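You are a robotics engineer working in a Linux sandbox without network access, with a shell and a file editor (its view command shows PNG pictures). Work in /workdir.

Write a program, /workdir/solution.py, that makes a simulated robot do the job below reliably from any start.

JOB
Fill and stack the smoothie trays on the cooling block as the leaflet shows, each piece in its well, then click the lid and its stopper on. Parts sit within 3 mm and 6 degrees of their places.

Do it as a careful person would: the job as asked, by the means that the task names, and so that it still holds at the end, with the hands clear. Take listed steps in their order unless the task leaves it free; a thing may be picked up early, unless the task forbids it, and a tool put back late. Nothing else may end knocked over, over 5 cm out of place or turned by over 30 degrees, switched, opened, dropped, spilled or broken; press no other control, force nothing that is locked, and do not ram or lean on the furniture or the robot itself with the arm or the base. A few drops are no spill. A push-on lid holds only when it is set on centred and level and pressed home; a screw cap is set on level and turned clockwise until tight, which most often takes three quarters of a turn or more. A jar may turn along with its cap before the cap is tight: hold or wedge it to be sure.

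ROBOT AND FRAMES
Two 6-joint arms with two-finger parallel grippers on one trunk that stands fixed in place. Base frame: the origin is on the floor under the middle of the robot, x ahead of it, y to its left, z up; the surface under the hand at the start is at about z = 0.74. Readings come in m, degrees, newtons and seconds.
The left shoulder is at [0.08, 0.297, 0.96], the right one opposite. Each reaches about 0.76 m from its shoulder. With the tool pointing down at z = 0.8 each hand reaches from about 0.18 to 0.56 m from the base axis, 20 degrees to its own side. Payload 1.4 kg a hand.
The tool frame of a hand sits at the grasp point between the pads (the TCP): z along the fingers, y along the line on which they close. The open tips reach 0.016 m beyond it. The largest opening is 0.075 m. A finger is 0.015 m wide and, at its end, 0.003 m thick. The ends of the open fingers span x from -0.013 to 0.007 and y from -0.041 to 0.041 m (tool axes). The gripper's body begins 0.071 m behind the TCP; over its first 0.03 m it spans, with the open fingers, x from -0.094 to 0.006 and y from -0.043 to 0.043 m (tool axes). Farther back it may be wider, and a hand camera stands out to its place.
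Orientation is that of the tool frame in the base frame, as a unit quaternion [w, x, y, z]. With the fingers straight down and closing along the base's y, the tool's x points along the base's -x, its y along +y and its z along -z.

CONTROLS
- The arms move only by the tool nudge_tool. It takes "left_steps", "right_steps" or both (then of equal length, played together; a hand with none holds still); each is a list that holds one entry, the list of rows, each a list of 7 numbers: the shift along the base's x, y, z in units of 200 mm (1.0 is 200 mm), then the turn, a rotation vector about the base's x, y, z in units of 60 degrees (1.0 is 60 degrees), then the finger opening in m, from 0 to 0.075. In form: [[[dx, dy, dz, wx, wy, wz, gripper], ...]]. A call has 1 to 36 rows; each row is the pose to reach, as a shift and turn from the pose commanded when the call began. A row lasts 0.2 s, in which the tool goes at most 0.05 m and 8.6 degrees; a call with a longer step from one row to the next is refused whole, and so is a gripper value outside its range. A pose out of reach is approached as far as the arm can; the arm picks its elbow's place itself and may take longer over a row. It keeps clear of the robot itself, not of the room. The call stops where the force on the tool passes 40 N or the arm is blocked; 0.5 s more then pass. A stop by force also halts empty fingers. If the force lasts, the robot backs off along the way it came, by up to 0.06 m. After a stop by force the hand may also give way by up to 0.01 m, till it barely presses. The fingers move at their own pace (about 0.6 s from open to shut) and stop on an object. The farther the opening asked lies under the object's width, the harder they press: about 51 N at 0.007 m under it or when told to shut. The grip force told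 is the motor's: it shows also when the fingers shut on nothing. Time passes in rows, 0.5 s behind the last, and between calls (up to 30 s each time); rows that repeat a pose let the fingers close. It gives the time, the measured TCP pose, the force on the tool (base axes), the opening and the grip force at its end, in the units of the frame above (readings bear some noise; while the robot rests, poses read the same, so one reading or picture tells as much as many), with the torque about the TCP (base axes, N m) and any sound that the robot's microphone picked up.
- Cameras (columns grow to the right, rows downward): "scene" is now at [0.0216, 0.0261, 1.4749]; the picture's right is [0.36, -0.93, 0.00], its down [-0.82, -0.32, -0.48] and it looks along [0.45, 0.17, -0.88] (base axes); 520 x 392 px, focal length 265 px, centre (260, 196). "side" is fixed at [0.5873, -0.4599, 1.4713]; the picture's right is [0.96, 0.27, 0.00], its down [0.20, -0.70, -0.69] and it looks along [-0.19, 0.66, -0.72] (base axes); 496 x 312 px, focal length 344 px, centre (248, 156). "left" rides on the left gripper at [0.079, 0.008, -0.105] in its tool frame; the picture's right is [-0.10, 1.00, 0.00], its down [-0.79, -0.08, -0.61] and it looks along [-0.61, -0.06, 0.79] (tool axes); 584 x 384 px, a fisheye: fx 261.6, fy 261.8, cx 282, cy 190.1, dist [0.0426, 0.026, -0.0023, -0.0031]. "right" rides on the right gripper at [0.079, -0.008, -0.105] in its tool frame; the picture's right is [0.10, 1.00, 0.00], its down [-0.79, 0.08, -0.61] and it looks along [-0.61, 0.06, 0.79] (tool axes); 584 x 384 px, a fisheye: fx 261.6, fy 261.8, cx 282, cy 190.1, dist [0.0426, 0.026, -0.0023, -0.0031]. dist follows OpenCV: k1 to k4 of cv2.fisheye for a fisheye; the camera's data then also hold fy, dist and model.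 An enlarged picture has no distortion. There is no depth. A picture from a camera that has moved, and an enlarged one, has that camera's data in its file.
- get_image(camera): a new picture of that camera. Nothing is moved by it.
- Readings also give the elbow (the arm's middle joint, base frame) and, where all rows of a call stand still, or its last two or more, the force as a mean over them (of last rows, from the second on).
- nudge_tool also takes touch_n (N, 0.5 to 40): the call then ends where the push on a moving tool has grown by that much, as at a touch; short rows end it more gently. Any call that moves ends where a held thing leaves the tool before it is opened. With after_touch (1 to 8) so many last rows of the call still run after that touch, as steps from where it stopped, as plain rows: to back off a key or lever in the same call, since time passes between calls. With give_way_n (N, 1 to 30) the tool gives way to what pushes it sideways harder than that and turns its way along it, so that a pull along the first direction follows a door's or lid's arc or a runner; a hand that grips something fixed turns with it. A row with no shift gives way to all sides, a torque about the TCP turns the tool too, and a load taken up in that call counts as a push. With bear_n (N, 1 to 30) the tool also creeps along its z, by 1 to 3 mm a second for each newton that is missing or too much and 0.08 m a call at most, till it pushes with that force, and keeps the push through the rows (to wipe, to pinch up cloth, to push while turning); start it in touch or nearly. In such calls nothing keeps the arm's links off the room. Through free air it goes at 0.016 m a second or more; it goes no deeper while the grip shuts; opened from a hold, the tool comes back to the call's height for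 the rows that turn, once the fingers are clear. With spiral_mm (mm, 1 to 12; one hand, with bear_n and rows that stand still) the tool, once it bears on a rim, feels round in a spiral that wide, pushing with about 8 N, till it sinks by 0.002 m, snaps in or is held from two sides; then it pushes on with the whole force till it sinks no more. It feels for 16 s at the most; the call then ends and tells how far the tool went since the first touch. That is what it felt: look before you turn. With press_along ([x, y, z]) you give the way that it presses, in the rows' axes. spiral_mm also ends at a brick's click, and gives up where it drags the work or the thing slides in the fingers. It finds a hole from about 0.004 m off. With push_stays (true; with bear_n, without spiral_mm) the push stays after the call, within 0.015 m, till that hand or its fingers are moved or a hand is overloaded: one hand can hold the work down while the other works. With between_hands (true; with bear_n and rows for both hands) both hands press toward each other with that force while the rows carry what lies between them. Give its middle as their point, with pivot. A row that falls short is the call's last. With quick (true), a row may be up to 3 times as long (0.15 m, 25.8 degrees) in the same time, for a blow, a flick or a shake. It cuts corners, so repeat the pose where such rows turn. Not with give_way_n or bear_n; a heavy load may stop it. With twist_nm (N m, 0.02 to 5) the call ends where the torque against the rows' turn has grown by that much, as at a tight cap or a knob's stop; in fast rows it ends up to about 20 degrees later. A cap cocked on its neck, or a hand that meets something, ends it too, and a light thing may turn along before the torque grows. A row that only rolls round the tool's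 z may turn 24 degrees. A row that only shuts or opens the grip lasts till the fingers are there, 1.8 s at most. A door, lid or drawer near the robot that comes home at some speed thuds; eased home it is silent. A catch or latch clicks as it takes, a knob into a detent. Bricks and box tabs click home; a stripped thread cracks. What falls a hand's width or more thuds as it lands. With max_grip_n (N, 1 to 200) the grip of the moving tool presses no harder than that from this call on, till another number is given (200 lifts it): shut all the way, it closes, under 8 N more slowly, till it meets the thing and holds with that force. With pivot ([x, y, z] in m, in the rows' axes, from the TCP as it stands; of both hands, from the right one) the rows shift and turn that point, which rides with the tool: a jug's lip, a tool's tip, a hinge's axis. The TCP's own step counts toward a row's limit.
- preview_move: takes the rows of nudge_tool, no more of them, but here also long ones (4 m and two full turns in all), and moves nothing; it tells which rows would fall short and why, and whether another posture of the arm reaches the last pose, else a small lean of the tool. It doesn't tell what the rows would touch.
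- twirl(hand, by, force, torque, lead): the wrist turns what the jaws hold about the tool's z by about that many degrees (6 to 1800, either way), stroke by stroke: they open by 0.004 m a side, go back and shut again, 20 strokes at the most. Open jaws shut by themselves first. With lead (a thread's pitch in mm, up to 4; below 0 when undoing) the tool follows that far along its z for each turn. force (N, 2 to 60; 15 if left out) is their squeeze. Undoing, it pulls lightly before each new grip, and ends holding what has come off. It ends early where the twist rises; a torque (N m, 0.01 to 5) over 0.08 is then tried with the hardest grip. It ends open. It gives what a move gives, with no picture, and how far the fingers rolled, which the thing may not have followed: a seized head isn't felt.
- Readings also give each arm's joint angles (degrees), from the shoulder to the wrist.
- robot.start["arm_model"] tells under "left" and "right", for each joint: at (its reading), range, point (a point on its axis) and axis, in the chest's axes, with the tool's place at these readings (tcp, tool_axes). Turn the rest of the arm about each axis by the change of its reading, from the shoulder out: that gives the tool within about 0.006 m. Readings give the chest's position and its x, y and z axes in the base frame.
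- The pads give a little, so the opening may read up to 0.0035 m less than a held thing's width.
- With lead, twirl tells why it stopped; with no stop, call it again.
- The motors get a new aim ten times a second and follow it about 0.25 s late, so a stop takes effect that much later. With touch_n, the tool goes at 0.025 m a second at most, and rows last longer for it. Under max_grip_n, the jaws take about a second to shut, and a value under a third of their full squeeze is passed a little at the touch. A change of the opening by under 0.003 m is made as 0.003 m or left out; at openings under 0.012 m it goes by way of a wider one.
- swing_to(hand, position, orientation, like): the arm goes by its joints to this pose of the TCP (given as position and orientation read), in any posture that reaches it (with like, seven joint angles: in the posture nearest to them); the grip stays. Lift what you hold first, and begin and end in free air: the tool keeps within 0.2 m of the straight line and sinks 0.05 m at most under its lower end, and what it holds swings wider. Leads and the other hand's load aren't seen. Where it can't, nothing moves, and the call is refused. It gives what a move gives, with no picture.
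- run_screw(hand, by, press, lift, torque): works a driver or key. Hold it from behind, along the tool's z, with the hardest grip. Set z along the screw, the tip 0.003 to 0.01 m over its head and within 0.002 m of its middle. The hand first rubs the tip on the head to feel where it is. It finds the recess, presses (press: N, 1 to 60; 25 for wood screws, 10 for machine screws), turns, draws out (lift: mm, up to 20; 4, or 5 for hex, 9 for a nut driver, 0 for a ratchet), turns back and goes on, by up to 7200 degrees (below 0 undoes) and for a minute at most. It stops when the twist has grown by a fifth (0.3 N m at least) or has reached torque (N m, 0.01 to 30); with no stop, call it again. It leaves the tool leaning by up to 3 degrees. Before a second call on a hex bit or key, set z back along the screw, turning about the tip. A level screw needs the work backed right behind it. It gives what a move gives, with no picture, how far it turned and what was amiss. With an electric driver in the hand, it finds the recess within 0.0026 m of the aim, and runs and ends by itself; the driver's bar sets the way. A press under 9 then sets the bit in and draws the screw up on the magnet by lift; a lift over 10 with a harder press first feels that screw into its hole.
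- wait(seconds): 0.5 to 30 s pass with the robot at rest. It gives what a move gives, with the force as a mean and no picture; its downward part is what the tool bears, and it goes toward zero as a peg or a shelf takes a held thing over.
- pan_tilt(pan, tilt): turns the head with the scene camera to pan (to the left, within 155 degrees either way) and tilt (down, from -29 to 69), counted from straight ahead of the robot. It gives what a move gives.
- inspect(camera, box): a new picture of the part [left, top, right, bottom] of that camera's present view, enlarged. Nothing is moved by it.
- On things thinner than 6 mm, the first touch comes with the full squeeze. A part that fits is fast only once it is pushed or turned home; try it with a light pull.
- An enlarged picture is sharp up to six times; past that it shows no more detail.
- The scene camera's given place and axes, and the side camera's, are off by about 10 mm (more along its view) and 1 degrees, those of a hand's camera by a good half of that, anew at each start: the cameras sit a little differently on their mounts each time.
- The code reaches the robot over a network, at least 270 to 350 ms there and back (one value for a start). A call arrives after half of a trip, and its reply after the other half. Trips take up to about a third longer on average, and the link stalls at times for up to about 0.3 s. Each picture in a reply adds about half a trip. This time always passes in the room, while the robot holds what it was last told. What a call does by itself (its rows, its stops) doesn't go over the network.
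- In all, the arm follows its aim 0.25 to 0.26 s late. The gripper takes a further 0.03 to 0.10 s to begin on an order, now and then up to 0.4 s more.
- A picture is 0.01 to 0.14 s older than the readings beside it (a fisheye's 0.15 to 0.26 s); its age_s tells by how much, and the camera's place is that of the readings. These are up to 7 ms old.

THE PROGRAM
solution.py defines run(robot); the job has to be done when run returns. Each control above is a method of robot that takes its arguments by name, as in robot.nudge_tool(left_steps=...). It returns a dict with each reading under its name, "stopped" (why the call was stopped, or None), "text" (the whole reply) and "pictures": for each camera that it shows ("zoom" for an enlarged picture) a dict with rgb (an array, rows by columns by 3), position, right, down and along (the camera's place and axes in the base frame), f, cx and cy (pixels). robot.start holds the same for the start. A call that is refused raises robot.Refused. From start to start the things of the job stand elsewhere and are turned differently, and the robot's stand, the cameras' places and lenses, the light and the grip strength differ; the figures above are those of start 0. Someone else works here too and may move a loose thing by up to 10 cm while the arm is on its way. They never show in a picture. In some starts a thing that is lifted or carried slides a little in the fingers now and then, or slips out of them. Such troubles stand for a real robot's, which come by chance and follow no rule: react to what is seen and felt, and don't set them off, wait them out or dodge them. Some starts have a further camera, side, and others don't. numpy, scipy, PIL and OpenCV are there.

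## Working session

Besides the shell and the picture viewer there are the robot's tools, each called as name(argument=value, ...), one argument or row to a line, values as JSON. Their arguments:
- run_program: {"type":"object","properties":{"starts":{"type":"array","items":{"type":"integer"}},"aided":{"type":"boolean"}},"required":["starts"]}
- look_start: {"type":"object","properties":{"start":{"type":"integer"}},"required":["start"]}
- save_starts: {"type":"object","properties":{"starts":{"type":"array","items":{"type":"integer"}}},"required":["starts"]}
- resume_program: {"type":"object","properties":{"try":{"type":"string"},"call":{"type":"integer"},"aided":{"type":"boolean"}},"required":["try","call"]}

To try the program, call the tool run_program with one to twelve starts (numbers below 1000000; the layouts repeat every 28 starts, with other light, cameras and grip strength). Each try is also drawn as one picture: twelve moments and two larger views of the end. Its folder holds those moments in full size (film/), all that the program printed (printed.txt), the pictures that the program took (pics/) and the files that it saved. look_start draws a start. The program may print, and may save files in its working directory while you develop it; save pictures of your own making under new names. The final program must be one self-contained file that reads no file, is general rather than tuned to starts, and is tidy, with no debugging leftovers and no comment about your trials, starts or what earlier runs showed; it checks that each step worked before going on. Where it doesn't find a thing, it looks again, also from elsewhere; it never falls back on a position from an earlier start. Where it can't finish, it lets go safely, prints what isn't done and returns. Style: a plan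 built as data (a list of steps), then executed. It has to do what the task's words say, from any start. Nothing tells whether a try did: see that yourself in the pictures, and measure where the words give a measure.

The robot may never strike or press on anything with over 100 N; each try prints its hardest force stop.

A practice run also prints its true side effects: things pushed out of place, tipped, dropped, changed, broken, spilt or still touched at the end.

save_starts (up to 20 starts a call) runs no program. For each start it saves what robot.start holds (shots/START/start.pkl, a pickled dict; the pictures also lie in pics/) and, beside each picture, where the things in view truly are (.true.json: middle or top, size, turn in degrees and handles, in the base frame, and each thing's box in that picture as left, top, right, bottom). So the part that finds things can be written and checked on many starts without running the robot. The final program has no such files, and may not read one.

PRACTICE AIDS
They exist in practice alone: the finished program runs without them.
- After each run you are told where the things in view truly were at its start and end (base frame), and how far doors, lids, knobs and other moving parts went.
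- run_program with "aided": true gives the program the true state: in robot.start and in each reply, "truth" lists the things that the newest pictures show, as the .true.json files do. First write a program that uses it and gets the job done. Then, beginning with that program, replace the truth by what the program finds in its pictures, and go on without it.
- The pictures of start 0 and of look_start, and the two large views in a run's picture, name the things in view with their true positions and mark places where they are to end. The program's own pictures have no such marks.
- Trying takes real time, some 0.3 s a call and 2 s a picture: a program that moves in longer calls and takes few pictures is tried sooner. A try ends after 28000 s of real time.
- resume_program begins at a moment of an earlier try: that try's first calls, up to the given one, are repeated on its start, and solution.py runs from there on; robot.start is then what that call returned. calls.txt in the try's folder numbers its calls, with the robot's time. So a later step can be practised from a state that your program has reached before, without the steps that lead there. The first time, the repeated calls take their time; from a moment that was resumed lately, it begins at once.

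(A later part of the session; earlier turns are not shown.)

```bash
cd /workdir && cat src/h_skills.py src/y_steps.py
```

```text
# ---------------------------------------------------------------- handling

HOVER = 0.04
SEEKING = np.vstack([0 * X, 0 * X, around(0, 0.0015)[[0, 6, 3, 9]], 0 * X, around(0, 0.0028)[[0, 6, 2, 8, 4, 10]]])
TIPPING, INSET = 0.006, 0.004
CORNERS = np.array(list(product((1, -1), (1, -1), [0])))
PLAY = {**dict.fromkeys(PIECES, np.array([0.0015, 0.0007, 0.0006, 4 * DEG, 6 * DEG, 6 * DEG])),
        "stopper": np.array([0.003, 0.0007, 0.003, 3 * DEG, 14 * DEG, 6 * DEG]),
        **dict.fromkeys((*TRAYS, "lid"), freedom(0.006, 4, 4))}
SIGHTING_ERROR = np.diag(freedom(0.0008, 0.2, 0.2) ** 2)


class Worker:
    """The two arms and the head, and what they can do together."""

    def __init__(self, robot):
        self.robot = robot
        self.arms = [Arm(robot, side) for side in ARM_BASES]
        self.room = Room(robot)
        self.ready, self.held, self.step = False, None, None
        self.tried, self.misses, self.clicked = [], 0, set()

    def get_ready(self):
        for arm in self.arms:
            arm.anchor()
            arm.glide(np.linspace(arm.motors, arm.PARKED[arm.side], 20), 0.042)
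            arm.find_mount()
        self.room.survey_flats()
        self.room.level_camera()
        self.survey()
        for arm in self.arms:
            self.calibrate(arm)
            self.park(arm)
        self.ready = True

    def survey(self):
        """Clear the head's view and look over the table, or with a full hand only at the stack."""
        if self.held:
            self.stand_by()
            self.room.follow_stack()
        else:
            for arm in self.arms:
                self.park(arm)
            self.room.survey_flats()
            self.room.survey_small()

    def travel(self, arm, goal, terrain, load=(), clearance=0.018, **options):
        """Go to some joint angles: straight up, over all that is in the way, and straight down."""
        points = np.vstack([hand_points(arm.gap), hand_points(max(arm.opening, arm.gap)), *load])
        line = np.linspace(arm.motors, goal, int(np.abs(goal - arm.motors).max() / DEG) + 2)
        lift = np.zeros(len(line))
        for _ in range(3):
            lift += (terrain.lift_needed(arm.calibration.tool(raised(line, lift)), points) + clearance).clip(0)
            lift = np.minimum(np.maximum.accumulate(lift), np.maximum.accumulate(lift[::-1])[::-1])
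        lift = ndimage.uniform_filter1d(ndimage.maximum_filter1d(lift, 17), 15, mode="nearest")
        path = [raised(line[0], np.linspace(0, lift[0], 8)), raised(line, lift), raised(goal, np.linspace(lift[-1], 0, 8))]
        arm.glide(np.vstack(path), np.r_[[0.018] * 8, [0.04] * len(line), [0.018] * 8], **options)

    def hover(self, arm, pose, load=()):
        """Go to just over a tool pose, and anchor the arm there for the fine moves that follow."""
        self.travel(arm, raised(arm.calibration.joints(pose), HOVER), Terrain(self.room), load)
        if joint_margin(arm.motors) > 0:
            with suppress(self.robot.Refused):
                arm.anchor()

    def park(self, arm):
        if np.abs(arm.motors - arm.PARKED[arm.side]).max() > 15 * DEG:
            self.travel(arm, arm.PARKED[arm.side], Terrain(self.room), hold=1)

    def vantage(self, arm, place, roll):
        """Joint angles from which the hand camera sees a place well, with the wrist rolled about so."""
        offset = place - ARM_BASES[arm.side]
        azimuth, distance = np.arctan2(offset[1], offset[0]), norm(offset[:2])
        lean, back, rolls = np.array(list(product(np.arange(0, 55, 5) * DEG, np.arange(0, 0.35, 0.02), (roll, roll / 2)))).T
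        poses = level(place, azimuth) @ frame(np.outer(-back, X) + 0.095 * Z) @ turn(Y, np.pi - lean) @ turn(Z, rolls)
        joints = arm.calibration.joints(poses)
        seen = (inv(poses @ arm.calibration.mount) @ [*place, 1])[:, :3]
        off_axis = np.arccos(unit(seen) @ unit(np.array([0, -0.25, 1])))
        return joints[np.argmin(5 * norm(seen, axis=1) + 2 * off_axis ** 2 + 0.3 * lean + 0.3 * np.abs(rolls - roll)
                                + 100 * (joint_margin(joints) < 2 * DEG))]

    def calibrate(self, arm):
        """Learn an arm's errors by looking from several sides at parts that the head has measured."""
        tour = {"left": [("pink tray", 20), ("yellow tray", 70), ("green tray", -70), ("lid", -40), ("lid", 60)],
                "right": [("lid", -70), ("lid", 0), ("lid", 70)]}[arm.side]
        terrain, cast_known = Terrain(self.room), False
        for kind, roll in tour:
            for thing in self.room.all(kind):
                self.travel(arm, self.vantage(arm, thing.place, roll * DEG), terrain, clearance=0.05)
                view = arm.look(around(thing.place, 0.14))
                if not cast_known:
                    view.cast = arm.camera.cast = cast_like(view, self.room.overview)
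                    cast_known = True
                found = Fit(thing.pose, 0, None)
                for shift in (0 * X, *around(0, 0.025)[::2]):
                    if found.support < 0.55:
                        again = fit([view], SHAPES[kind], moved(thing.pose, shift), freedom(0.02, 5, 5), 0.025)
                        found = max(found, again, key=support_of)
                if found.support > 0.4:
                    arm.calibration.learn(arm.links, inv(view.pose) @ found.pose, thing.pose, SIGHTING_ERROR + 9 * found.covariance)

    def stand_by(self):
        """Take the held thing to the side of the stack."""
        grasp, arm = self.held, self.held.arm
        aside = self.room.top.place - ARM_BASES[arm.side]
        joints = np.array([0, 33, 85, 62, 0, 0]) * DEG
        joints[AZIMUTH] = np.arctan2(aside[1], aside[0]) + (42 if arm.side == "left" else -42) * DEG
        joints[ROLL] = arm.motors[ROLL]
        terrain, points = Terrain(self.room), np.vstack([hand_points(arm.gap), grasp.load])
        lift = terrain.lift_needed(arm.calibration.tool(joints), points) + 0.025
        self.travel(arm, raised(joints, max(lift, 0)), terrain, [grasp.load])

    def sight(self, arm, thing, other_views=()):
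        """A resting thing's pose as the arm's own camera sees it."""
        shape = SHAPES[thing.kind]
        view = arm.look(around(thing.place, shape.radius + 0.024))
        if thing.kind in SMALL:
            place = spotted(view, thing)
            if place is None:
                raise Setback(f"the {thing.kind} is no longer where it was")
            thing.pose = frame(place, thing.pose[:3, :3])
            found = resting_pose([view, *other_views], thing, self.room.floors(place))
        else:
            found = fit([view], shape, thing.pose, freedom(0.004, 0.7, 1), 0.008)
        if found.support < (0.22 if thing is self.room.top else 0.35):
            raise Setback(f"the {thing.kind} does not look as it did")
        return self.room.top_up(found.pose) if thing.kind in PIECES else found.pose

    def check_hold(self):
        """Measure with the hand camera how the held thing lies in the fingers. Returns the view."""
        grasp, arm, kind = self.held, self.held.arm, self.held.thing.kind
        place, top = transform(arm.tool, grasp.point), self.room.top
        view = arm.look(around(place, SHAPES[kind].radius + 0.015))
        if kind in PIECES:
            walls = [transform(top.pose, solid) for solid in BODIES[top.kind] if solid[:, 2].max() == 0]
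            view.hidden |= view.cover([wall + 0.0015 * Z for wall in walls if view.scale(wall.mean(0)) > view.scale(place)])
        eye, view.pose = view.pose, inv(arm.tool) @ view.pose
        found = fit([view], SHAPES[kind], inv(grasp.hold), PLAY[kind], 0.006 if kind in SMALL else 0.012)
        if found.support < 0.3:
            grasp.direct = False
            raise Setback(f"the {kind} is not in the hand as it should be")
        grasp.hold, view.pose = inv(found.pose), eye
        return view

    def watch_hold(self):
        """Measure with the head where the held tray or lid is, which also takes up what the arm is off by."""
        self.check_hold()
        grasp, thing = self.held, self.held.thing
        expected = grasp.arm.tool @ inv(grasp.hold)
        view = self.room.look(around(expected[:3, 3] - 0.015 * Z, 0.125))
        found = fit([view], SHAPES[thing.kind], expected, freedom(0.003, 1, 1.5, 0.002), 0.008)
        if found.support > 0.25:
            grasp.hold = inv(found.pose) @ grasp.arm.tool
        return view, grasp.arm.tool @ inv(grasp.hold)

    def terrain_around(self, thing):
        return Terrain(self.room, thing if thing.kind in SMALL else None)

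    def choose(self, things, seat):
        """The handiest grasp on any of some things."""
        grasps = []
        for thing in sorted(things, key=lambda thing: norm(thing.place - self.room.top.place)):
            terrain, tries = self.terrain_around(thing), sum(norm(pose[:3, 3] - thing.place) < 0.03 for pose in self.tried)
            for arm in self.arms:
                grasps.append(best_grasp(arm, terrain, thing, seat, self.tried))
                grasps[-1].cost += 2 * tries
                if grasps[-1].cost < 2.5:
                    return grasps[-1]
        best = min(grasps, key=lambda grasp: grasp.cost)
        if np.isinf(best.cost):
            raise Setback(f"no {best.thing.kind} is within reach")
        return best

    def approach(self, grasp, seat):
        """Hover over a thing and look at it again from close by, till the grasp planned from there holds good."""
        thing, failed = grasp.thing, self.tried
        head_views = [self.room.look(around(thing.place, 0.03))] if thing.kind in SMALL else []
        head_views = [view for view in head_views if spotted(view, thing) is not None]
        for attempt in range(4):
            arm, planned, grasp.arm.opening = grasp.arm, grasp, grasp.opening
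            self.tried = [*failed, planned.pose]
            self.hover(arm, planned.pose)
            thing.pose = self.sight(arm, thing, head_views)
            grasp = best_grasp(arm, self.terrain_around(thing), thing, seat, failed, planned.pose, 1 + 2 * attempt)
            shift, spin = difference(grasp.pose, planned.pose)
            if grasp.cost > planned.cost + 10:
                grasp = self.choose([thing], seat)
            elif norm(shift) < 0.012 and norm(spin) < (20 + 5 * attempt) * DEG:
                return grasp
            if grasp.arm is not arm:
                self.park(arm)
        raise Setback(f"no steady grasp was found for the {thing.kind}")

    def pick(self, grasp, seat):
        grasp = self.approach(grasp, seat)
        arm, thing, grip = grasp.arm, grasp.thing, GRIPS[grasp.thing.kind]
        if abs(arm.gap - grasp.opening) > 0.0007:
            arm.open(grasp.opening - 0.008)
        arm.opening = grasp.opening
        arm.poise(grasp.pose, grip.point, 0.019)
        arm.settle(moved(grasp.pose, 0.017 * Z), grip.point, 0.0025, rounds=3)
        if arm.settle(grasp.pose, grip.point, 0.001, rounds=3) > 0.004:
            arm.rise(0.02)
            raise Setback(f"the fingers did not get round the {thing.kind}")
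        arm.settle(grasp.pose, grip.point, 0.001, rounds=2)
        arm.shut(grip.force)
        if arm.grip_force < 1.0:
            arm.open(grasp.opening - 0.0008)
            arm.shut(grip.force)
        if thing.kind == "stopper" and arm.gap > 0.017:
            grasp.width, grasp.direct = FLANGE_WIDTH, False
        if abs(arm.gap + 0.0015 - grasp.width) > (0.0022 if thing.kind in TRAYS else 0.005):
            arm.open(grasp.opening)
            arm.rise(0.02)
            raise Setback(f"the fingers did not close on the {thing.kind}")
        grasp.hold = grasp.hold @ frame((transform(inv(grasp.pose) @ arm.tool, grip.point) - grip.point) * [1, 0, 1])
        self.held, arm.clicked = grasp, False
        self.room.things.remove(thing)
        arm.rise(0.02)
        self.check_hold()

    def carry(self, goals, costs=0):
        """Take the held thing to just over the handiest of some goal poses, and return that one."""
        grasp, arm = self.held, self.held.arm
        costs = costs + pose_costs(arm, Terrain(self.room), goals @ grasp.hold, grasp.opening)
        if np.isinf(costs.min()):
            grasp.direct = False
            raise Setback(f"the {grasp.thing.kind} can't be put down as it is held")
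        goal = goals[costs.argmin()]
        self.hover(arm, goal @ grasp.hold, [grasp.load])
        return goal

    def lower(self, goal, height, tolerance, rounds=5, foot=(0, 0, 0)):
        """Creep until the held thing, or a given point of it, is at a height over its goal. Returns the miss."""
        grasp = self.held
        radius = max(SHAPES[grasp.thing.kind].radius, 0.02)
        return grasp.arm.settle(moved(goal @ grasp.hold, height * Z), transform(inv(grasp.hold), foot), tolerance, rounds, radius)

    def release(self):
        grasp, self.held = self.held, None
        self.room.things.append(Thing(grasp.thing.kind, grasp.arm.tool @ inv(grasp.hold)))
        grasp.arm.open(grasp.opening)
        grasp.arm.rise(0.018)

    def set_down(self):
        """Put the held part where the left arm can take it well."""
        grasp, thing = self.held, self.held.thing
        goal = self.carry(*relay_poses(grasp, self.room))
        self.room.relays.append((goal[:3, 3], np.cross(goal[:3, :3] @ np.cross(thing.pose[2, :3], Z), Z)))
        with suppress(Setback):
            self.check_hold()
        grasp.arm.poise(goal @ grasp.hold, grasp.point, 0.012)
        self.lower(goal, 0.002 * (thing.kind != "stopper"), 0.0015, rounds=3)
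        self.release()

    def put_back(self):
        """Let go of the held thing where it was taken."""
        grasp, arm = self.held, self.held.arm
        self.hover(arm, grasp.pose, [grasp.load])
        arm.poise(grasp.pose, TIPS, 0.005)
        self.release()

    def aim(self, seat):
        """A seat's pose as the holding hand's camera sees it."""
        top, arm = self.room.top, self.held.arm
        seen = inv(arm.calibration.camera(arm.links)) @ self.sight(arm, top)
        arm.calibration.learn(arm.links, seen, top.pose, 2 * SIGHTING_ERROR)
        self.check_hold()
        return arm.calibration.camera(arm.links) @ seen @ inv(top.pose) @ seat

    def fill(self, seat):
        """Lay the held piece into its well, with the fingertips kept just clear of the well's ridge."""
        grasp, arm, miss = self.held, self.held.arm, 0
        for height, tolerance, rounds in ((0.007, 0.002, 2), (0.0025, 0.0009, 4), (0.0025, 0.0009, 6)):
            goal = self.aim(seat)
            shift, spin = difference(goal @ grasp.hold, arm.tool)
            if norm(shift) > 0.02 or norm(spin) > 5 * DEG:
                arm.poise(goal @ grasp.hold, grasp.point, 0.013)
            ridge = WELL_RIDGE_Z - WELL_FLOOR_Z - drop_of(grasp.thing.kind, np.eye(4))
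            clear = ridge + 0.0025 - transform(grasp.hold, np.vstack(finger_solids(arm.gap)))[:, 2].min()
            miss = self.lower(goal, max(height, clear) + 0.0012 * (miss > 1.5), tolerance, rounds) / tolerance
        self.release()

    def nest(self, seat):
        """Dip a corner of the held tray or lid into the rim below, draw it against that rim's walls and lay it level."""
        grasp, arm, kind, top = self.held, self.held.arm, self.held.thing.kind, self.room.top
        view, pose = self.watch_hold()
        view.hidden = view.cover([np.vstack(BODIES[kind])], pose)
        below = fit([view], SHAPES[top.kind], top.pose, freedom(0.003, 0.1, 1, 0.0003), 0.004)
        if below.support < 0.2 or norm(difference(below.pose, top.pose)[0]) > 0.005:
            raise Setback(f"the {top.kind} is no longer where it was")
        corner = CORNERS[np.argsort(-CORNERS @ grasp.hold[:3, 3])[self.misses % 4]]
        self.misses += 1
        foot = corner * [*RIM_HALF - WALL, 0] - drop_of(kind, np.eye(4)) * Z
        tipped = seat @ frame(foot, rotation(np.cross(Z, corner * TIPPING / [*2 * RIM_HALF, 1]))) @ frame(-foot)
        outward = seat[:3, :3] @ corner
        arm.poise(tipped @ grasp.hold, transform(inv(grasp.hold), foot), 0.017)
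        self.lower(moved(tipped, -INSET * outward), 0.010, 0.002, 3, foot)
        self.watch_hold()
        self.lower(moved(tipped, -INSET * outward), FOOT[kind] - 0.004, 0.001, 4, foot)
        self.lower(tipped, FOOT[kind] - 0.004, 0.001, 1, foot)
        arm.push(arm.motors, transform(inv(grasp.hold), foot), 1.6 * outward)
        shift = (transform(arm.tool @ inv(grasp.hold), foot) - transform(seat, foot)) * [1, 1, 0]
        target = moved(seat, shift) @ grasp.hold
        arm.push(arm.calibration.joints(target), TIPS, outward - 6 * Z)
        return target

    def stack(self, seat):
        arm = self.held.arm
        arm.push(arm.calibration.joints(self.nest(seat)), TIPS, 0 * Z)
        self.release()

    def click_home(self, target):
        """Press the held part down, and let go of it once it has clicked."""
        grasp, kind = self.held, self.held.thing.kind
        grasp.arm.press(target, grasp.point)
        if not grasp.arm.clicked:
            grasp.arm.rise(0.015)
            raise Setback(f"the {kind} did not click")
        self.clicked.add(kind)
        self.release()

    def close(self, seat):
        self.click_home(self.nest(seat))

    def sight_hole(self, goal):
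        """The mouth of the lid's hole, measured in the same close view as the held stopper."""
        view, grasp = self.check_hold(), self.held
        stopper = view.cover(BODIES["stopper"], grasp.arm.tool @ inv(grasp.hold))
        view.hidden |= ndimage.binary_dilation(stopper, iterations=6)
        return fit([view], KNOB, goal, freedom(0.002, 0.1, 0.01), 0.003).pose

    def plug(self, seat):
        """Put the held stopper's peg into the lid's hole, aiming a little differently after each miss, and press it home."""
        grasp, arm, goal, peg = self.held, self.held.arm, self.aim(seat), FOOT["stopper"]
        for _ in range(4):
            arm.poise(goal @ grasp.hold, grasp.point, peg + 0.010)
            self.lower(goal, peg + 0.004, 0.0015, 3, -peg * Z)
            aside = SEEKING[self.misses % len(SEEKING)] - arm.drift(grasp.point, 0.002)
            self.misses += 1
            goal = self.sight_hole(goal)
            self.lower(moved(goal, aside), peg + 0.002, 0.0004, 8, -peg * Z)
            arm.dip()
            goal = self.sight_hole(goal)
            tip = transform(inv(goal) @ arm.tool @ inv(grasp.hold), -peg * Z)
            if tip[2] < -0.0022 or arm.clicked:
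                return self.click_home(goal @ grasp.hold)
            arm.rise(0.012)
        raise Setback("the stopper missed its hole")

    def recover(self):
        """After a setback: get the arms in hand again, and see whether the held thing is still there."""
        grasp = self.held
        if grasp and grasp.arm.clicked:
            self.clicked.add(grasp.thing.kind)
            grasp.arm.open(grasp.opening)
            self.held = None
        for arm in self.arms:
            arm.back_off()
        if self.held:
            grasp.arm.rest(hold=5)
            if grasp.arm.gap < max(0.3 * grasp.width, grasp.width - 0.008):
                self.held = None

    def leave(self):
        """Put back what is held and take the hands away."""
        for _ in range(3):
            with suppress(Setback, self.robot.Refused):
                self.recover()
                if self.held:
                    self.put_back()
        for arm in self.arms:
            with suppress(Setback, self.robot.Refused):
                self.park(arm)

    def is_done(self, step, was_done):
        room = self.room
        if step.action != "fill":
            return step.part in (room.stacked if step.action == "stack" else self.clicked)
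        if step.onto != room.top.kind:
            return step.onto in room.stacked
        if any(room.on_stack(flat) for flat in room.all(*RISE) if flat is not room.top):
            return was_done
        return room.sits(step.part, seat_of(step, room.top.pose), 1.5 if was_done else 1.0)

    def search(self, kind):
        """Look for a missing part with the head turned other ways, then with the hand cameras behind the stack."""
        room, found = self.room, self.room.search(kind)
        for arm, way in product(self.arms, around(0, 0.13)[::3]) if kind in SMALL else ():
            if not found:
                place = (room.top.place + way) * [1, 1, 0] + BOARD_Z * Z
                self.survey()
                self.travel(arm, raised(self.vantage(arm, place, 0), 0.13), Terrain(room))
                found = [thing for thing in room.find_small(arm.look(around(place, 0.15))) if thing.kind == kind and thing.support > SURE]
        room.things = distinct(found + room.things)
        return [thing for thing in found if thing in room.things]

    def fetch(self, plan, todo):
        """Pick up the part for the next step, but before that any piece that lies astray on the stack."""
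        room, top = self.room, self.room.top
        seats = {step: seat_of(step, top.pose) for step in plan if step.onto == top.kind}
        taken = [seat[:3, 3] for step, seat in seats.items() if step not in todo]
        loose = [thing for thing in room.things if thing.kind not in PIECES or all(norm(thing.place - place) > 0.012 for place in taken)]
        strays = [thing for thing in loose if thing.kind in PIECES and room.on_stack(thing) and thing.support > SURE]
        if strays:
            things = strays[:1]
            self.step = min((step for step in seats if step in todo and step.part == things[0].kind),
                            key=lambda step: norm(seats[step][:3, 3] - things[0].place), default=None)
        else:
            self.step, kind = todo[0], todo[0].part
            spare = [thing for thing in loose if thing.kind == kind][:sum(step.part == kind for step in todo)]
            things = [thing for thing in spare if thing.support > SURE] or self.search(kind) or [thing for thing in spare if thing in room.things]
            if not things:
                raise Setback(f"no {kind} is in sight")
        self.pick(self.choose(things, seats.get(self.step)), seats.get(self.step))

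    def attempt(self, plan, todo):
        """One try at getting on with the steps that are still to do."""
        if not self.held:
            self.fetch(plan, todo)
        self.held.tries += 1
        if self.held.direct and self.held.tries <= 3:
            seats = turned_copies(self.step.part, seat_of(self.step, self.room.top.pose))
            getattr(self, self.step.action)(self.carry(seats))
        elif self.held.thing.kind in TRAYS:
            self.put_back()
        else:
            self.set_down()

# ---------------------------------------------------------------- the plan

# What the leaflet shows in each tray's wells, from the bottom tray up.
FILLINGS = {
    "yellow tray": {"long 1": "date", "long 2": "date", "middle": "banana", "round 1": "banana", "round 2": "banana"},
    "green tray": {"long 1": "nut", "long 2": "nut", "middle": "apricot", "round 1": "banana", "round 2": "banana"},
    "pink tray": {"long 1": "date", "long 2": "date", "middle": "banana", "round 1": "apricot", "round 2": "apricot"},
}


TRIES = 14


def make_plan():
    plan, below = [], "block"
    for tray, filling in FILLINGS.items():
        plan += [Step("stack", tray, below, None)] + [Step("fill", piece, tray, well) for well, piece in filling.items()]
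        below = tray
    return plan + [Step("close", "lid", below, None), Step("plug", "stopper", "lid", None)]


def describe(step):
    return f"{step.part} in the {step.onto} ({step.well})" if step.well else f"{step.part} on the {step.onto}"


def carry_out(worker, plan):
    """Work through the plan, looking before every try at what is done. Returns the steps that are left."""
    todo, tries = plan, Counter()
    while todo and tries[todo[0]] <= TRIES:
        try:
            worker.recover()
            if not worker.ready:
                worker.get_ready()
            worker.survey()
            if not worker.held:
                todo = [step for step in plan if not worker.is_done(step, step not in todo)]
            if todo and not tries[todo[0]]:
                worker.tried, worker.misses = [], 0
            if todo and tries[todo[0]] < TRIES:
                worker.attempt(plan, todo)
        except (Setback, worker.robot.Refused) as setback:
            print(f"{describe(todo[0])}: {setback}")
        tries.update(todo[:1])
    return todo


def run(robot):
    worker = Worker(robot)
    left = carry_out(worker, make_plan())
    worker.leave()
    print("Not done: " + "; ".join(map(describe, left)) if left else "All steps are done.")
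```

```bash
cd /workdir && cat src/f_room.py
```

```text
# ---------------------------------------------------------------- finding things

SURE = 0.42


@dataclass(eq=False)
class Thing:
    """support: how well the pictures bear its pose out; 0 where the pose is only reckoned."""
    kind: str
    pose: np.ndarray
    support: float = 0.0

    @property
    def place(self):
        return self.pose[:3, 3]


def small_things(view, kinds, z, shown=1.0):
    """The patches in a view that have the colour and about the outline of a small part with its middle at height z."""
    height, width = view.hidden.shape
    points = view.on_plane(np.stack(np.meshgrid(np.arange(width), np.arange(height)), -1), z)
    scale = view.scale(points[height // 2, width // 2])
    tone = chroma(cv2.GaussianBlur(view.rgb, (0, 0), min(0.0013 * scale, 2.5))) - view.cast
    rival = np.min([colour_distance(tone, colour) for colour in ("grey", "wood")], 0).clip(0, 1.7)
    found = []
    for kind in kinds:
        shape = SHAPES[kind]
        like = (colour_distance(tone, shape.colour) < rival) & ~view.hidden
        density = cv2.GaussianBlur(like.astype(np.float32), (0, 0), 0.007 * scale)
        peaks = (density == ndimage.maximum_filter(density, int(0.025 * scale) | 1)) & (density > 0.4) & (density < 0.99)
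        patch = points[like]
        for centre in points[peaks]:
            for _ in range(3):
                near = patch[norm(patch - centre, axis=1) < 1.2 * shape.radius + 0.003]
                centre = near.mean(0) if len(near) else centre
            if len(near) < 10 or view.shows(view.project(around(centre, 0.012))).mean() < shown:
                continue
            along = np.linalg.eigh(np.cov(near[:, :2].T))[1][:, 1]
            pose = level(centre - Z * np.vstack(shape.solids)[:, 2].mean(), np.arctan2(along[1], along[0]))
            covered = view.cover(shape.solids, pose)
            nearby = (norm(patch - centre, axis=1) < shape.radius + 0.008).sum()
            overlap = (covered & like).sum() / (nearby + (covered & ~like).sum())
            if overlap > 0.25:
                found.append(Thing(kind, pose, overlap))
    return found


def distinct(things):
    kept = []
    for thing in sorted(things, key=support_of, reverse=True):
        if all(norm(thing.place - other.place) > 0.019 for other in kept):
            kept.append(thing)
    return kept


def spotted(view, thing):
    """Where a view shows a small part near its supposed place, if it does."""
    middle = thing.place[2] + np.vstack(SHAPES[thing.kind].solids)[:, 2].mean()
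    near = [other for other in small_things(view, [thing.kind], middle, 0.55) if norm(other.place - thing.place) < 0.021]
    return distinct(near)[0].place if near else None


def drop_of(kind, poses):
    """How far a part's lowest point lies under its origin."""
    return -(poses[..., 2, :3] @ np.vstack(BODIES[kind]).T).min(-1)


def around(place, radius):
    return circle(radius, 0, count=12)[0] + place


def resting_pose(views, thing, floors):
    """Fit a small part, lying flat on one of the floors if the pictures allow that, else toppled or leaning."""
    kind, shape = thing.kind, SHAPES[thing.kind]

    def best(places, turns, floors, loose, reach):
        starts = [frame(views[0].on_plane(views[0].project(place), floor + drop_of(kind, axes)), axes[:3, :3])
                  for place, axes, floor in product(places, turns, floors)]
        return max((fit(views, shape, start, loose, reach, slack=0.003) for start in starts), key=support_of)

    upright = turn(Z, yaw_of(thing.pose))
    flat = best([thing.place], [upright], floors, freedom(0.01, 0.3, 20, 0.002 if kind == "stopper" else 0.0007), 0.008)
    if flat.support > (0.66 if len(floors) == 1 else 0.72):
        return flat
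    places = [thing.place, flat.pose[:3, 3]]
    sides = [upright @ turn(Z, yaw * DEG) @ turn(X, tilt * DEG)
             for yaw, tilt in product(range(0, 360, 24 if kind in ROUND else 180), TOPPLED_REST[kind])]
    toppled = best(places, sides, [np.mean(floors)], freedom(0.005, 3, 15, 0.001 + np.std(floors)), 0.006)
    slopes = upright @ frame(axes=rotation([0 * X, *around(0, 25 * DEG)[::3]]))
    leaning = best(places[1:], [*slopes, thing.pose, toppled.pose], [min(floors) + 0.002], freedom(0.005, 12, 20, 0.003), 0.005)
    doubts = [(flat, 0), (toppled, 0.045), (leaning, 0.16 if len(floors) == 1 else 0.07)]
    return max(doubts, key=lambda entry: entry[0].support - entry[1])[0]


def holder_in(view, board):
    """The stopper's wooden ring, told from the wooden board by its dark hole."""
    cell = 0.001
    rgb, points = from_above(view, board[:3, 3], 0.17, BOARD_Z + 0.008, cell)
    radii = norm(np.mgrid[-13:14, -13:14], axis=0)
    ring = ((radii > 6.5) & (radii < 10.8)).astype(np.float32)
    match = np.pad(cv2.matchTemplate(rgb.mean(-1), ring, cv2.TM_CCOEFF_NORMED), 13)
    match *= cv2.blur(view.likeness(rgb, "wood"), (15, 15)) > 0.5
    best = np.unravel_index(match.argmax(), match.shape)
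    return [Thing("holder", level(points[best] - 0.004 * Z), match[best])] if match[best] > 0.45 else []


def corner_heights(pose):
    return transform(pose, box((*-RIM_HALF, 0), (*RIM_HALF, 0)))[..., 2]


def nested(thing, base):
    """Whether a tray or the lid lies level in the rim of the part below it."""
    offset = inv(base.pose @ frame(RISE[thing.kind] * Z)) @ thing.pose
    return np.abs(corner_heights(offset)).max() < 0.0025 and norm(offset[:2, 3]) < 0.12


class Room:
    """What stands where on the table, as the head camera sees it."""

    def __init__(self, robot):
        self.robot, self.camera = robot, Camera(robot, "scene")
        self.things, self.stacked = [], ["block"]
        self.board, self.table_edge, self.overview, self.stack_view = None, 0.0, None, None
        self.misalignment, self.relays = np.eye(4), []
        self.turn_head(*HEAD_POSES[0])

    def turn_head(self, pan, tilt):
        self.robot.pan_tilt(pan=pan, tilt=tilt)
        self.head = camera_pose(self.robot.get_image(camera="scene")["pictures"]["scene"])

    @property
    def eye(self):
        return self.head @ self.misalignment

    def look(self, points):
        return self.camera.look(self.eye, points)

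    def without_leaflet(self, view):
        """Blank out the leaflet in a view, since its pictures look like the parts."""
        view.hidden = view.cover(LEAFLET[3:], frame(self.board[:3, 3]))
        return view

    def all(self, *kinds):
        return [thing for thing in self.things if thing.kind in kinds]

    def the(self, kind):
        if not self.all(kind):
            raise Setback(f"the {kind} is not in sight")
        return self.all(kind)[0]

    @property
    def top(self):
        return self.the(self.stacked[-1])

    def level_camera(self):
        """Correct the camera's height and tilt so that the rims lie level at their known heights."""
        rims = self.all("block", *TRAYS)
        corners = transform(np.array([rim.pose for rim in rims]), box((*-RIM_HALF, 0), (*RIM_HALF, 0)))
        heights = np.array([[USUAL_TOP[rim.kind]] for rim in rims])

        def correction(values):
            return moved(self.eye, values[0] * Z, (*values[1:], 0)) @ inv(self.eye)

        def errors(values):
            return (transform(correction(values), corners)[..., 2] - heights).ravel() / 0.0005

        values = np.zeros(3)
        for loss in ("soft_l1", "cauchy"):
            values = least_squares(errors, values, loss=loss, x_scale=0.01).x
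        self.misalignment = inv(self.head) @ correction(values) @ self.eye
        self.things = []

    def flat_guesses(self, kind, view):
        """Rough poses for the block, a tray or the lid, the likeliest first."""
        shape, stack_z = SHAPES[kind], USUAL_TOP["block"] + sum(RISE[part] for part in {kind, *self.stacked})
        guesses = [thing.pose for thing in self.all(kind)]
        if kind == "lid":
            guesses += [pose for top in self.all(self.stacked[-1]) for pose in lid_guesses(view, top.place, 0.22, stack_z)]
            guesses += [] if kind in self.stacked else lid_guesses(view, (0.45, 0.1), 0.5, USUAL_TOP[kind])
        else:
            depth = BLOCK_HEIGHT if kind == "block" else TRAY_HEIGHT
            for z in {stack_z} if kind in self.stacked else {stack_z, USUAL_TOP[kind]}:
                guesses += [match_box(view, pixels, z, depth)[0] for pixels in blobs(view.mask(shape.colour))[:2]]

        def merit(found):
            return found.support * view.shows(view.project(samples(view, shape, found.pose)[0])).mean()

        rough = [fit([view], shape, guess, freedom(0.01, 1.5, 5, 0.006), 0.012) for guess in guesses]
        return [found.pose for found in sorted(rough, key=merit, reverse=True) if merit(found) > 0.1]

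    def find_flat(self, kind, view):
        """Find the block, a tray or the lid in a view, and refine it in a closer one unless it stands as before."""
        shape, known = SHAPES[kind], self.all(kind)
        if known and known[0].support:
            again = fit([view], shape, known[0].pose, freedom(0.003, 0.1, 2, 0.0003), 0.004)
            shift, spin = difference(again.pose, known[0].pose)
            if again.support > 0.3 and norm(shift) + shape.radius * norm(spin) < 0.0015:
                return known
        for guess in self.flat_guesses(kind, view)[:2]:
            close = self.without_leaflet(self.look(around(guess[:3, 3], 0.125)))
            found = fit([close], shape, guess, freedom(0.01, 3, 3, 0.015), 0.008)
            for spin in around(0, 14 * DEG)[::3] @ guess[:3, :3].T:
                if found.support < 0.55:
                    leaning = fit([close], shape, moved(guess, spin=spin), freedom(0.02, 10, 8), 0.02)
                    found = max(found, leaning, key=support_of)
            if found.support > 0.4:
                half_turn = any(found.pose[:3, 0] @ thing.pose[:3, 0] < 0 for thing in known)
                return [Thing(kind, found.pose @ turn(Z, np.pi * half_turn), found.support)]
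        return []

    def find_board(self):
        """The pose of the board that holds the pieces, and the table's near edge."""
        rgb, points = from_above(self.overview, (0.5, 0.0), 0.45, BOARD_Z, 0.003)
        wood = ndimage.binary_closing(self.overview.likeness(rgb, "wood") > 0.5)
        patches = [patch for patch in blobs(wood) if len(patch) > 2000]
        if patches:
            patch = min(patches, key=lambda patch: patch[:, 1].mean())
            centre, sides, degrees = cv2.minAreaRect(points[patch[:, 1], patch[:, 0], :2].astype(np.float32))
            if self.board is None or norm(np.sort(sides)[::-1] - 2 * BOARD_HALF) < 0.012:
                self.board = level((*centre, BOARD_Z), (degrees + 90 * (sides[0] < sides[1])) * DEG)
        if self.board is None:
            raise Setback("the board with the pieces is not in sight")
        if not self.table_edge:
            xs, (x, y) = points[0, :, 0], self.board[:2, 3]
            brightness = np.median(rgb[np.abs(points[:, 0, 1] - y) < 0.25].mean(-1), 0)
            dark = brightness < 0.6 * np.median(brightness[xs > x])
            self.table_edge = xs[dark & (xs < x - BOARD_HALF[0] - 0.02)].max(initial=PLATE_EDGE)

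    def floors(self, place):
        """The heights of the surfaces that a small part at this place may rest on."""
        heights = [TABLE_Z]
        slabs = [(self.board, BOARD_HALF, 0)] + [(thing.pose, RIM_HALF, FLOOR_Z[thing.kind]) for thing in self.all(*FLOOR_Z)]
        slabs += [(lid.pose, -0.015, KNOB_HEIGHT - 0.003) for lid in self.all("lid")]
        for pose, half, floor in slabs:
            local = transform(inv(pose), place)[:2]
            inside = (half - np.abs(local)).min()
            if inside > -0.035:
                heights = heights * int(inside < 0.015) + [transform(pose, (*local, floor))[2]]
        return heights

    def top_up(self, pose):
        """Of a piece's two look-alike poses the one whose top faces up or, if it is toppled, the way that it fell."""
        fall = self.board[:3, :2] @ (transform(inv(self.board), pose[:3, 3])[:2] / BOARD_HALF) ** 5
        for place, way in self.relays:
            fall = way if norm(place - pose[:3, 3]) < 0.03 else fall
        return pose @ turn(X, np.pi * (pose[:3, 2] @ (fall if tilt_of(pose) > TOPPLED else Z) < 0))

    def find_small(self, view):
        """The small parts in a view, other than those on the stack."""
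        top, hidden = self.top, view.hidden
        view.hidden = (hidden | view.cover(LEAFLET, frame(self.board[:3, 3]))
                       | view.cover([box((*-RIM_HALF - 0.002, TABLE_Z - top.place[2]), (*RIM_HALF + 0.002, 0))], top.pose))
        found, view.hidden = small_things(view, SMALL, BOARD_Z + 0.008), hidden
        for thing in found:
            height = np.mean(self.floors(thing.place)).clip(0, BOARD_Z + LID_HEIGHT) + drop_of(thing.kind, thing.pose)
            thing.pose[:3, 3] = view.on_plane(view.project(thing.place), height)
        return [thing for thing in found if thing.place[0] > self.table_edge + 0.004]

    def find_on_stack(self):
        """Measure the top of the stack closely, and find the small parts that lie on it."""
        top = self.top
        view = self.stack_view = self.look(around(top.place - 0.01 * Z, 0.115))
        top.pose = fit([view], SHAPES[top.kind], top.pose, freedom(0.003, 1, 2), 0.004).pose
        view.hidden = ~view.cover([box((*-RIM_HALF + WALL, 0), (*RIM_HALF - WALL, 0))], top.pose)
        kinds = {"block": (), "lid": ("stopper",)}.get(top.kind, PIECES)
        return small_things(view, kinds, top.place[2] + FLOOR_Z[top.kind] + 0.009)

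    def on_stack(self, thing):
        local = transform(inv(self.top.pose), thing.place)
        return (np.abs(local[:2]) < RIM_HALF).all() and local[2] > WELL_FLOOR_Z

    def sits(self, kind, seat, leeway=1.0):
        """Whether a piece of this kind lies flat in its seat on top of the stack; in doubt a closer look decides."""
        def fits(view):
            found = fit([view], SHAPES[kind], seat, freedom(0.004, 0.3, 10, 0.0003), 0.005)
            shift, spin = np.divide(difference(found.pose, seat), leeway)
            return found.support > 0.38 / leeway and norm(shift) < 0.0021 and (kind in ROUND or abs(spin[2]) < 8 * DEG)

        there = any(norm(thing.place - seat[:3, 3]) < 0.012 for thing in self.all(kind))
        return there and (fits(self.stack_view) or fits(self.look(around(seat[:3, 3], 0.03))))

    def follow_stack(self):
        """Find the top of the stack again, and move along with it what is known to lie on it."""
        top = self.top
        for found in self.find_flat(top.kind, self.look(around(top.place, 0.25))):
            motion = found.pose @ inv(top.pose)
            for thing in list(filter(self.on_stack, self.things)):
                thing.pose = motion @ thing.pose

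    def survey_flats(self):
        """Find the trays, the lid and the top of the stack; the arms have to be out of the way."""
        view = self.overview = self.look(box((0.24, -0.4, TABLE_Z), (0.75, 0.84, BOARD_Z + TRAY_HEIGHT)))
        if self.board is None:
            tones = chroma(from_above(view, (0.55, 0.1), 0.3, TABLE_Z, 0.01)[0]).reshape(-1, 2)
            view.cast = self.camera.cast = commonest_tone(tones, view.cast)
        self.find_board()
        self.without_leaflet(view)
        flats = [thing for kind in RISE if kind not in self.stacked for thing in self.find_flat(kind, view)]
        top = self.all(self.stacked[-1])
        over = [thing for thing, base in product(flats, top) if norm(thing.place - base.place) < 0.1]
        if over and nested(over[0], top[0]):
            self.stacked.append(over[0].kind)
            self.things = flats
        else:
            self.things = flats + (top if over else self.find_flat(self.stacked[-1], view) or top)

    def survey_small(self):
        """Find the pieces, the stopper and its holder: on the board, and wherever else one seems to lie."""
        found = [thing for thing in distinct(self.find_small(self.overview)) if thing.support > 0.35]
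        views = [self.look(box((-0.13, -0.2, 0), (0.13, 0.2, 0)) + self.board[:3, 3] + ahead * X) for ahead in (-0.09, 0.11)]
        holders = [holder for view in views for holder in holder_in(view, self.board)]
        for place in [thing.place for thing in found] + [place for place, _ in self.relays[-1:]]:
            if not any(view.shows(view.project(around(place, 0.02))).all() for view in views):
                views.append(self.look(around(place, 0.13)))
        for thing in found:
            thing.support *= 0.6
        found += holders + [thing for view in views for thing in self.find_small(view)] + self.find_on_stack()
        self.things += distinct([thing for thing in found if thing.support > 0.35])

    def search(self, kind):
        """Look for a part all over the table, patch by patch and with the head turned other ways."""
        best = []
        for pan, tilt in HEAD_POSES[::-1]:
            self.turn_head(pan, tilt)
            found = []
            for left, top in product((0, 150, 300), (30, 180)) if kind in SMALL else ():
                found += self.find_small(self.camera.enlarge(self.eye, (left, top, left + 220, top + 166)))
            if kind not in SMALL:
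                found += self.find_flat(kind, self.without_leaflet(self.camera.enlarge(self.eye, (0, 0, 520, 392))))
            best = distinct([thing for thing in found if thing.kind == kind and thing.support > SURE])[:1] or best
        return best
```

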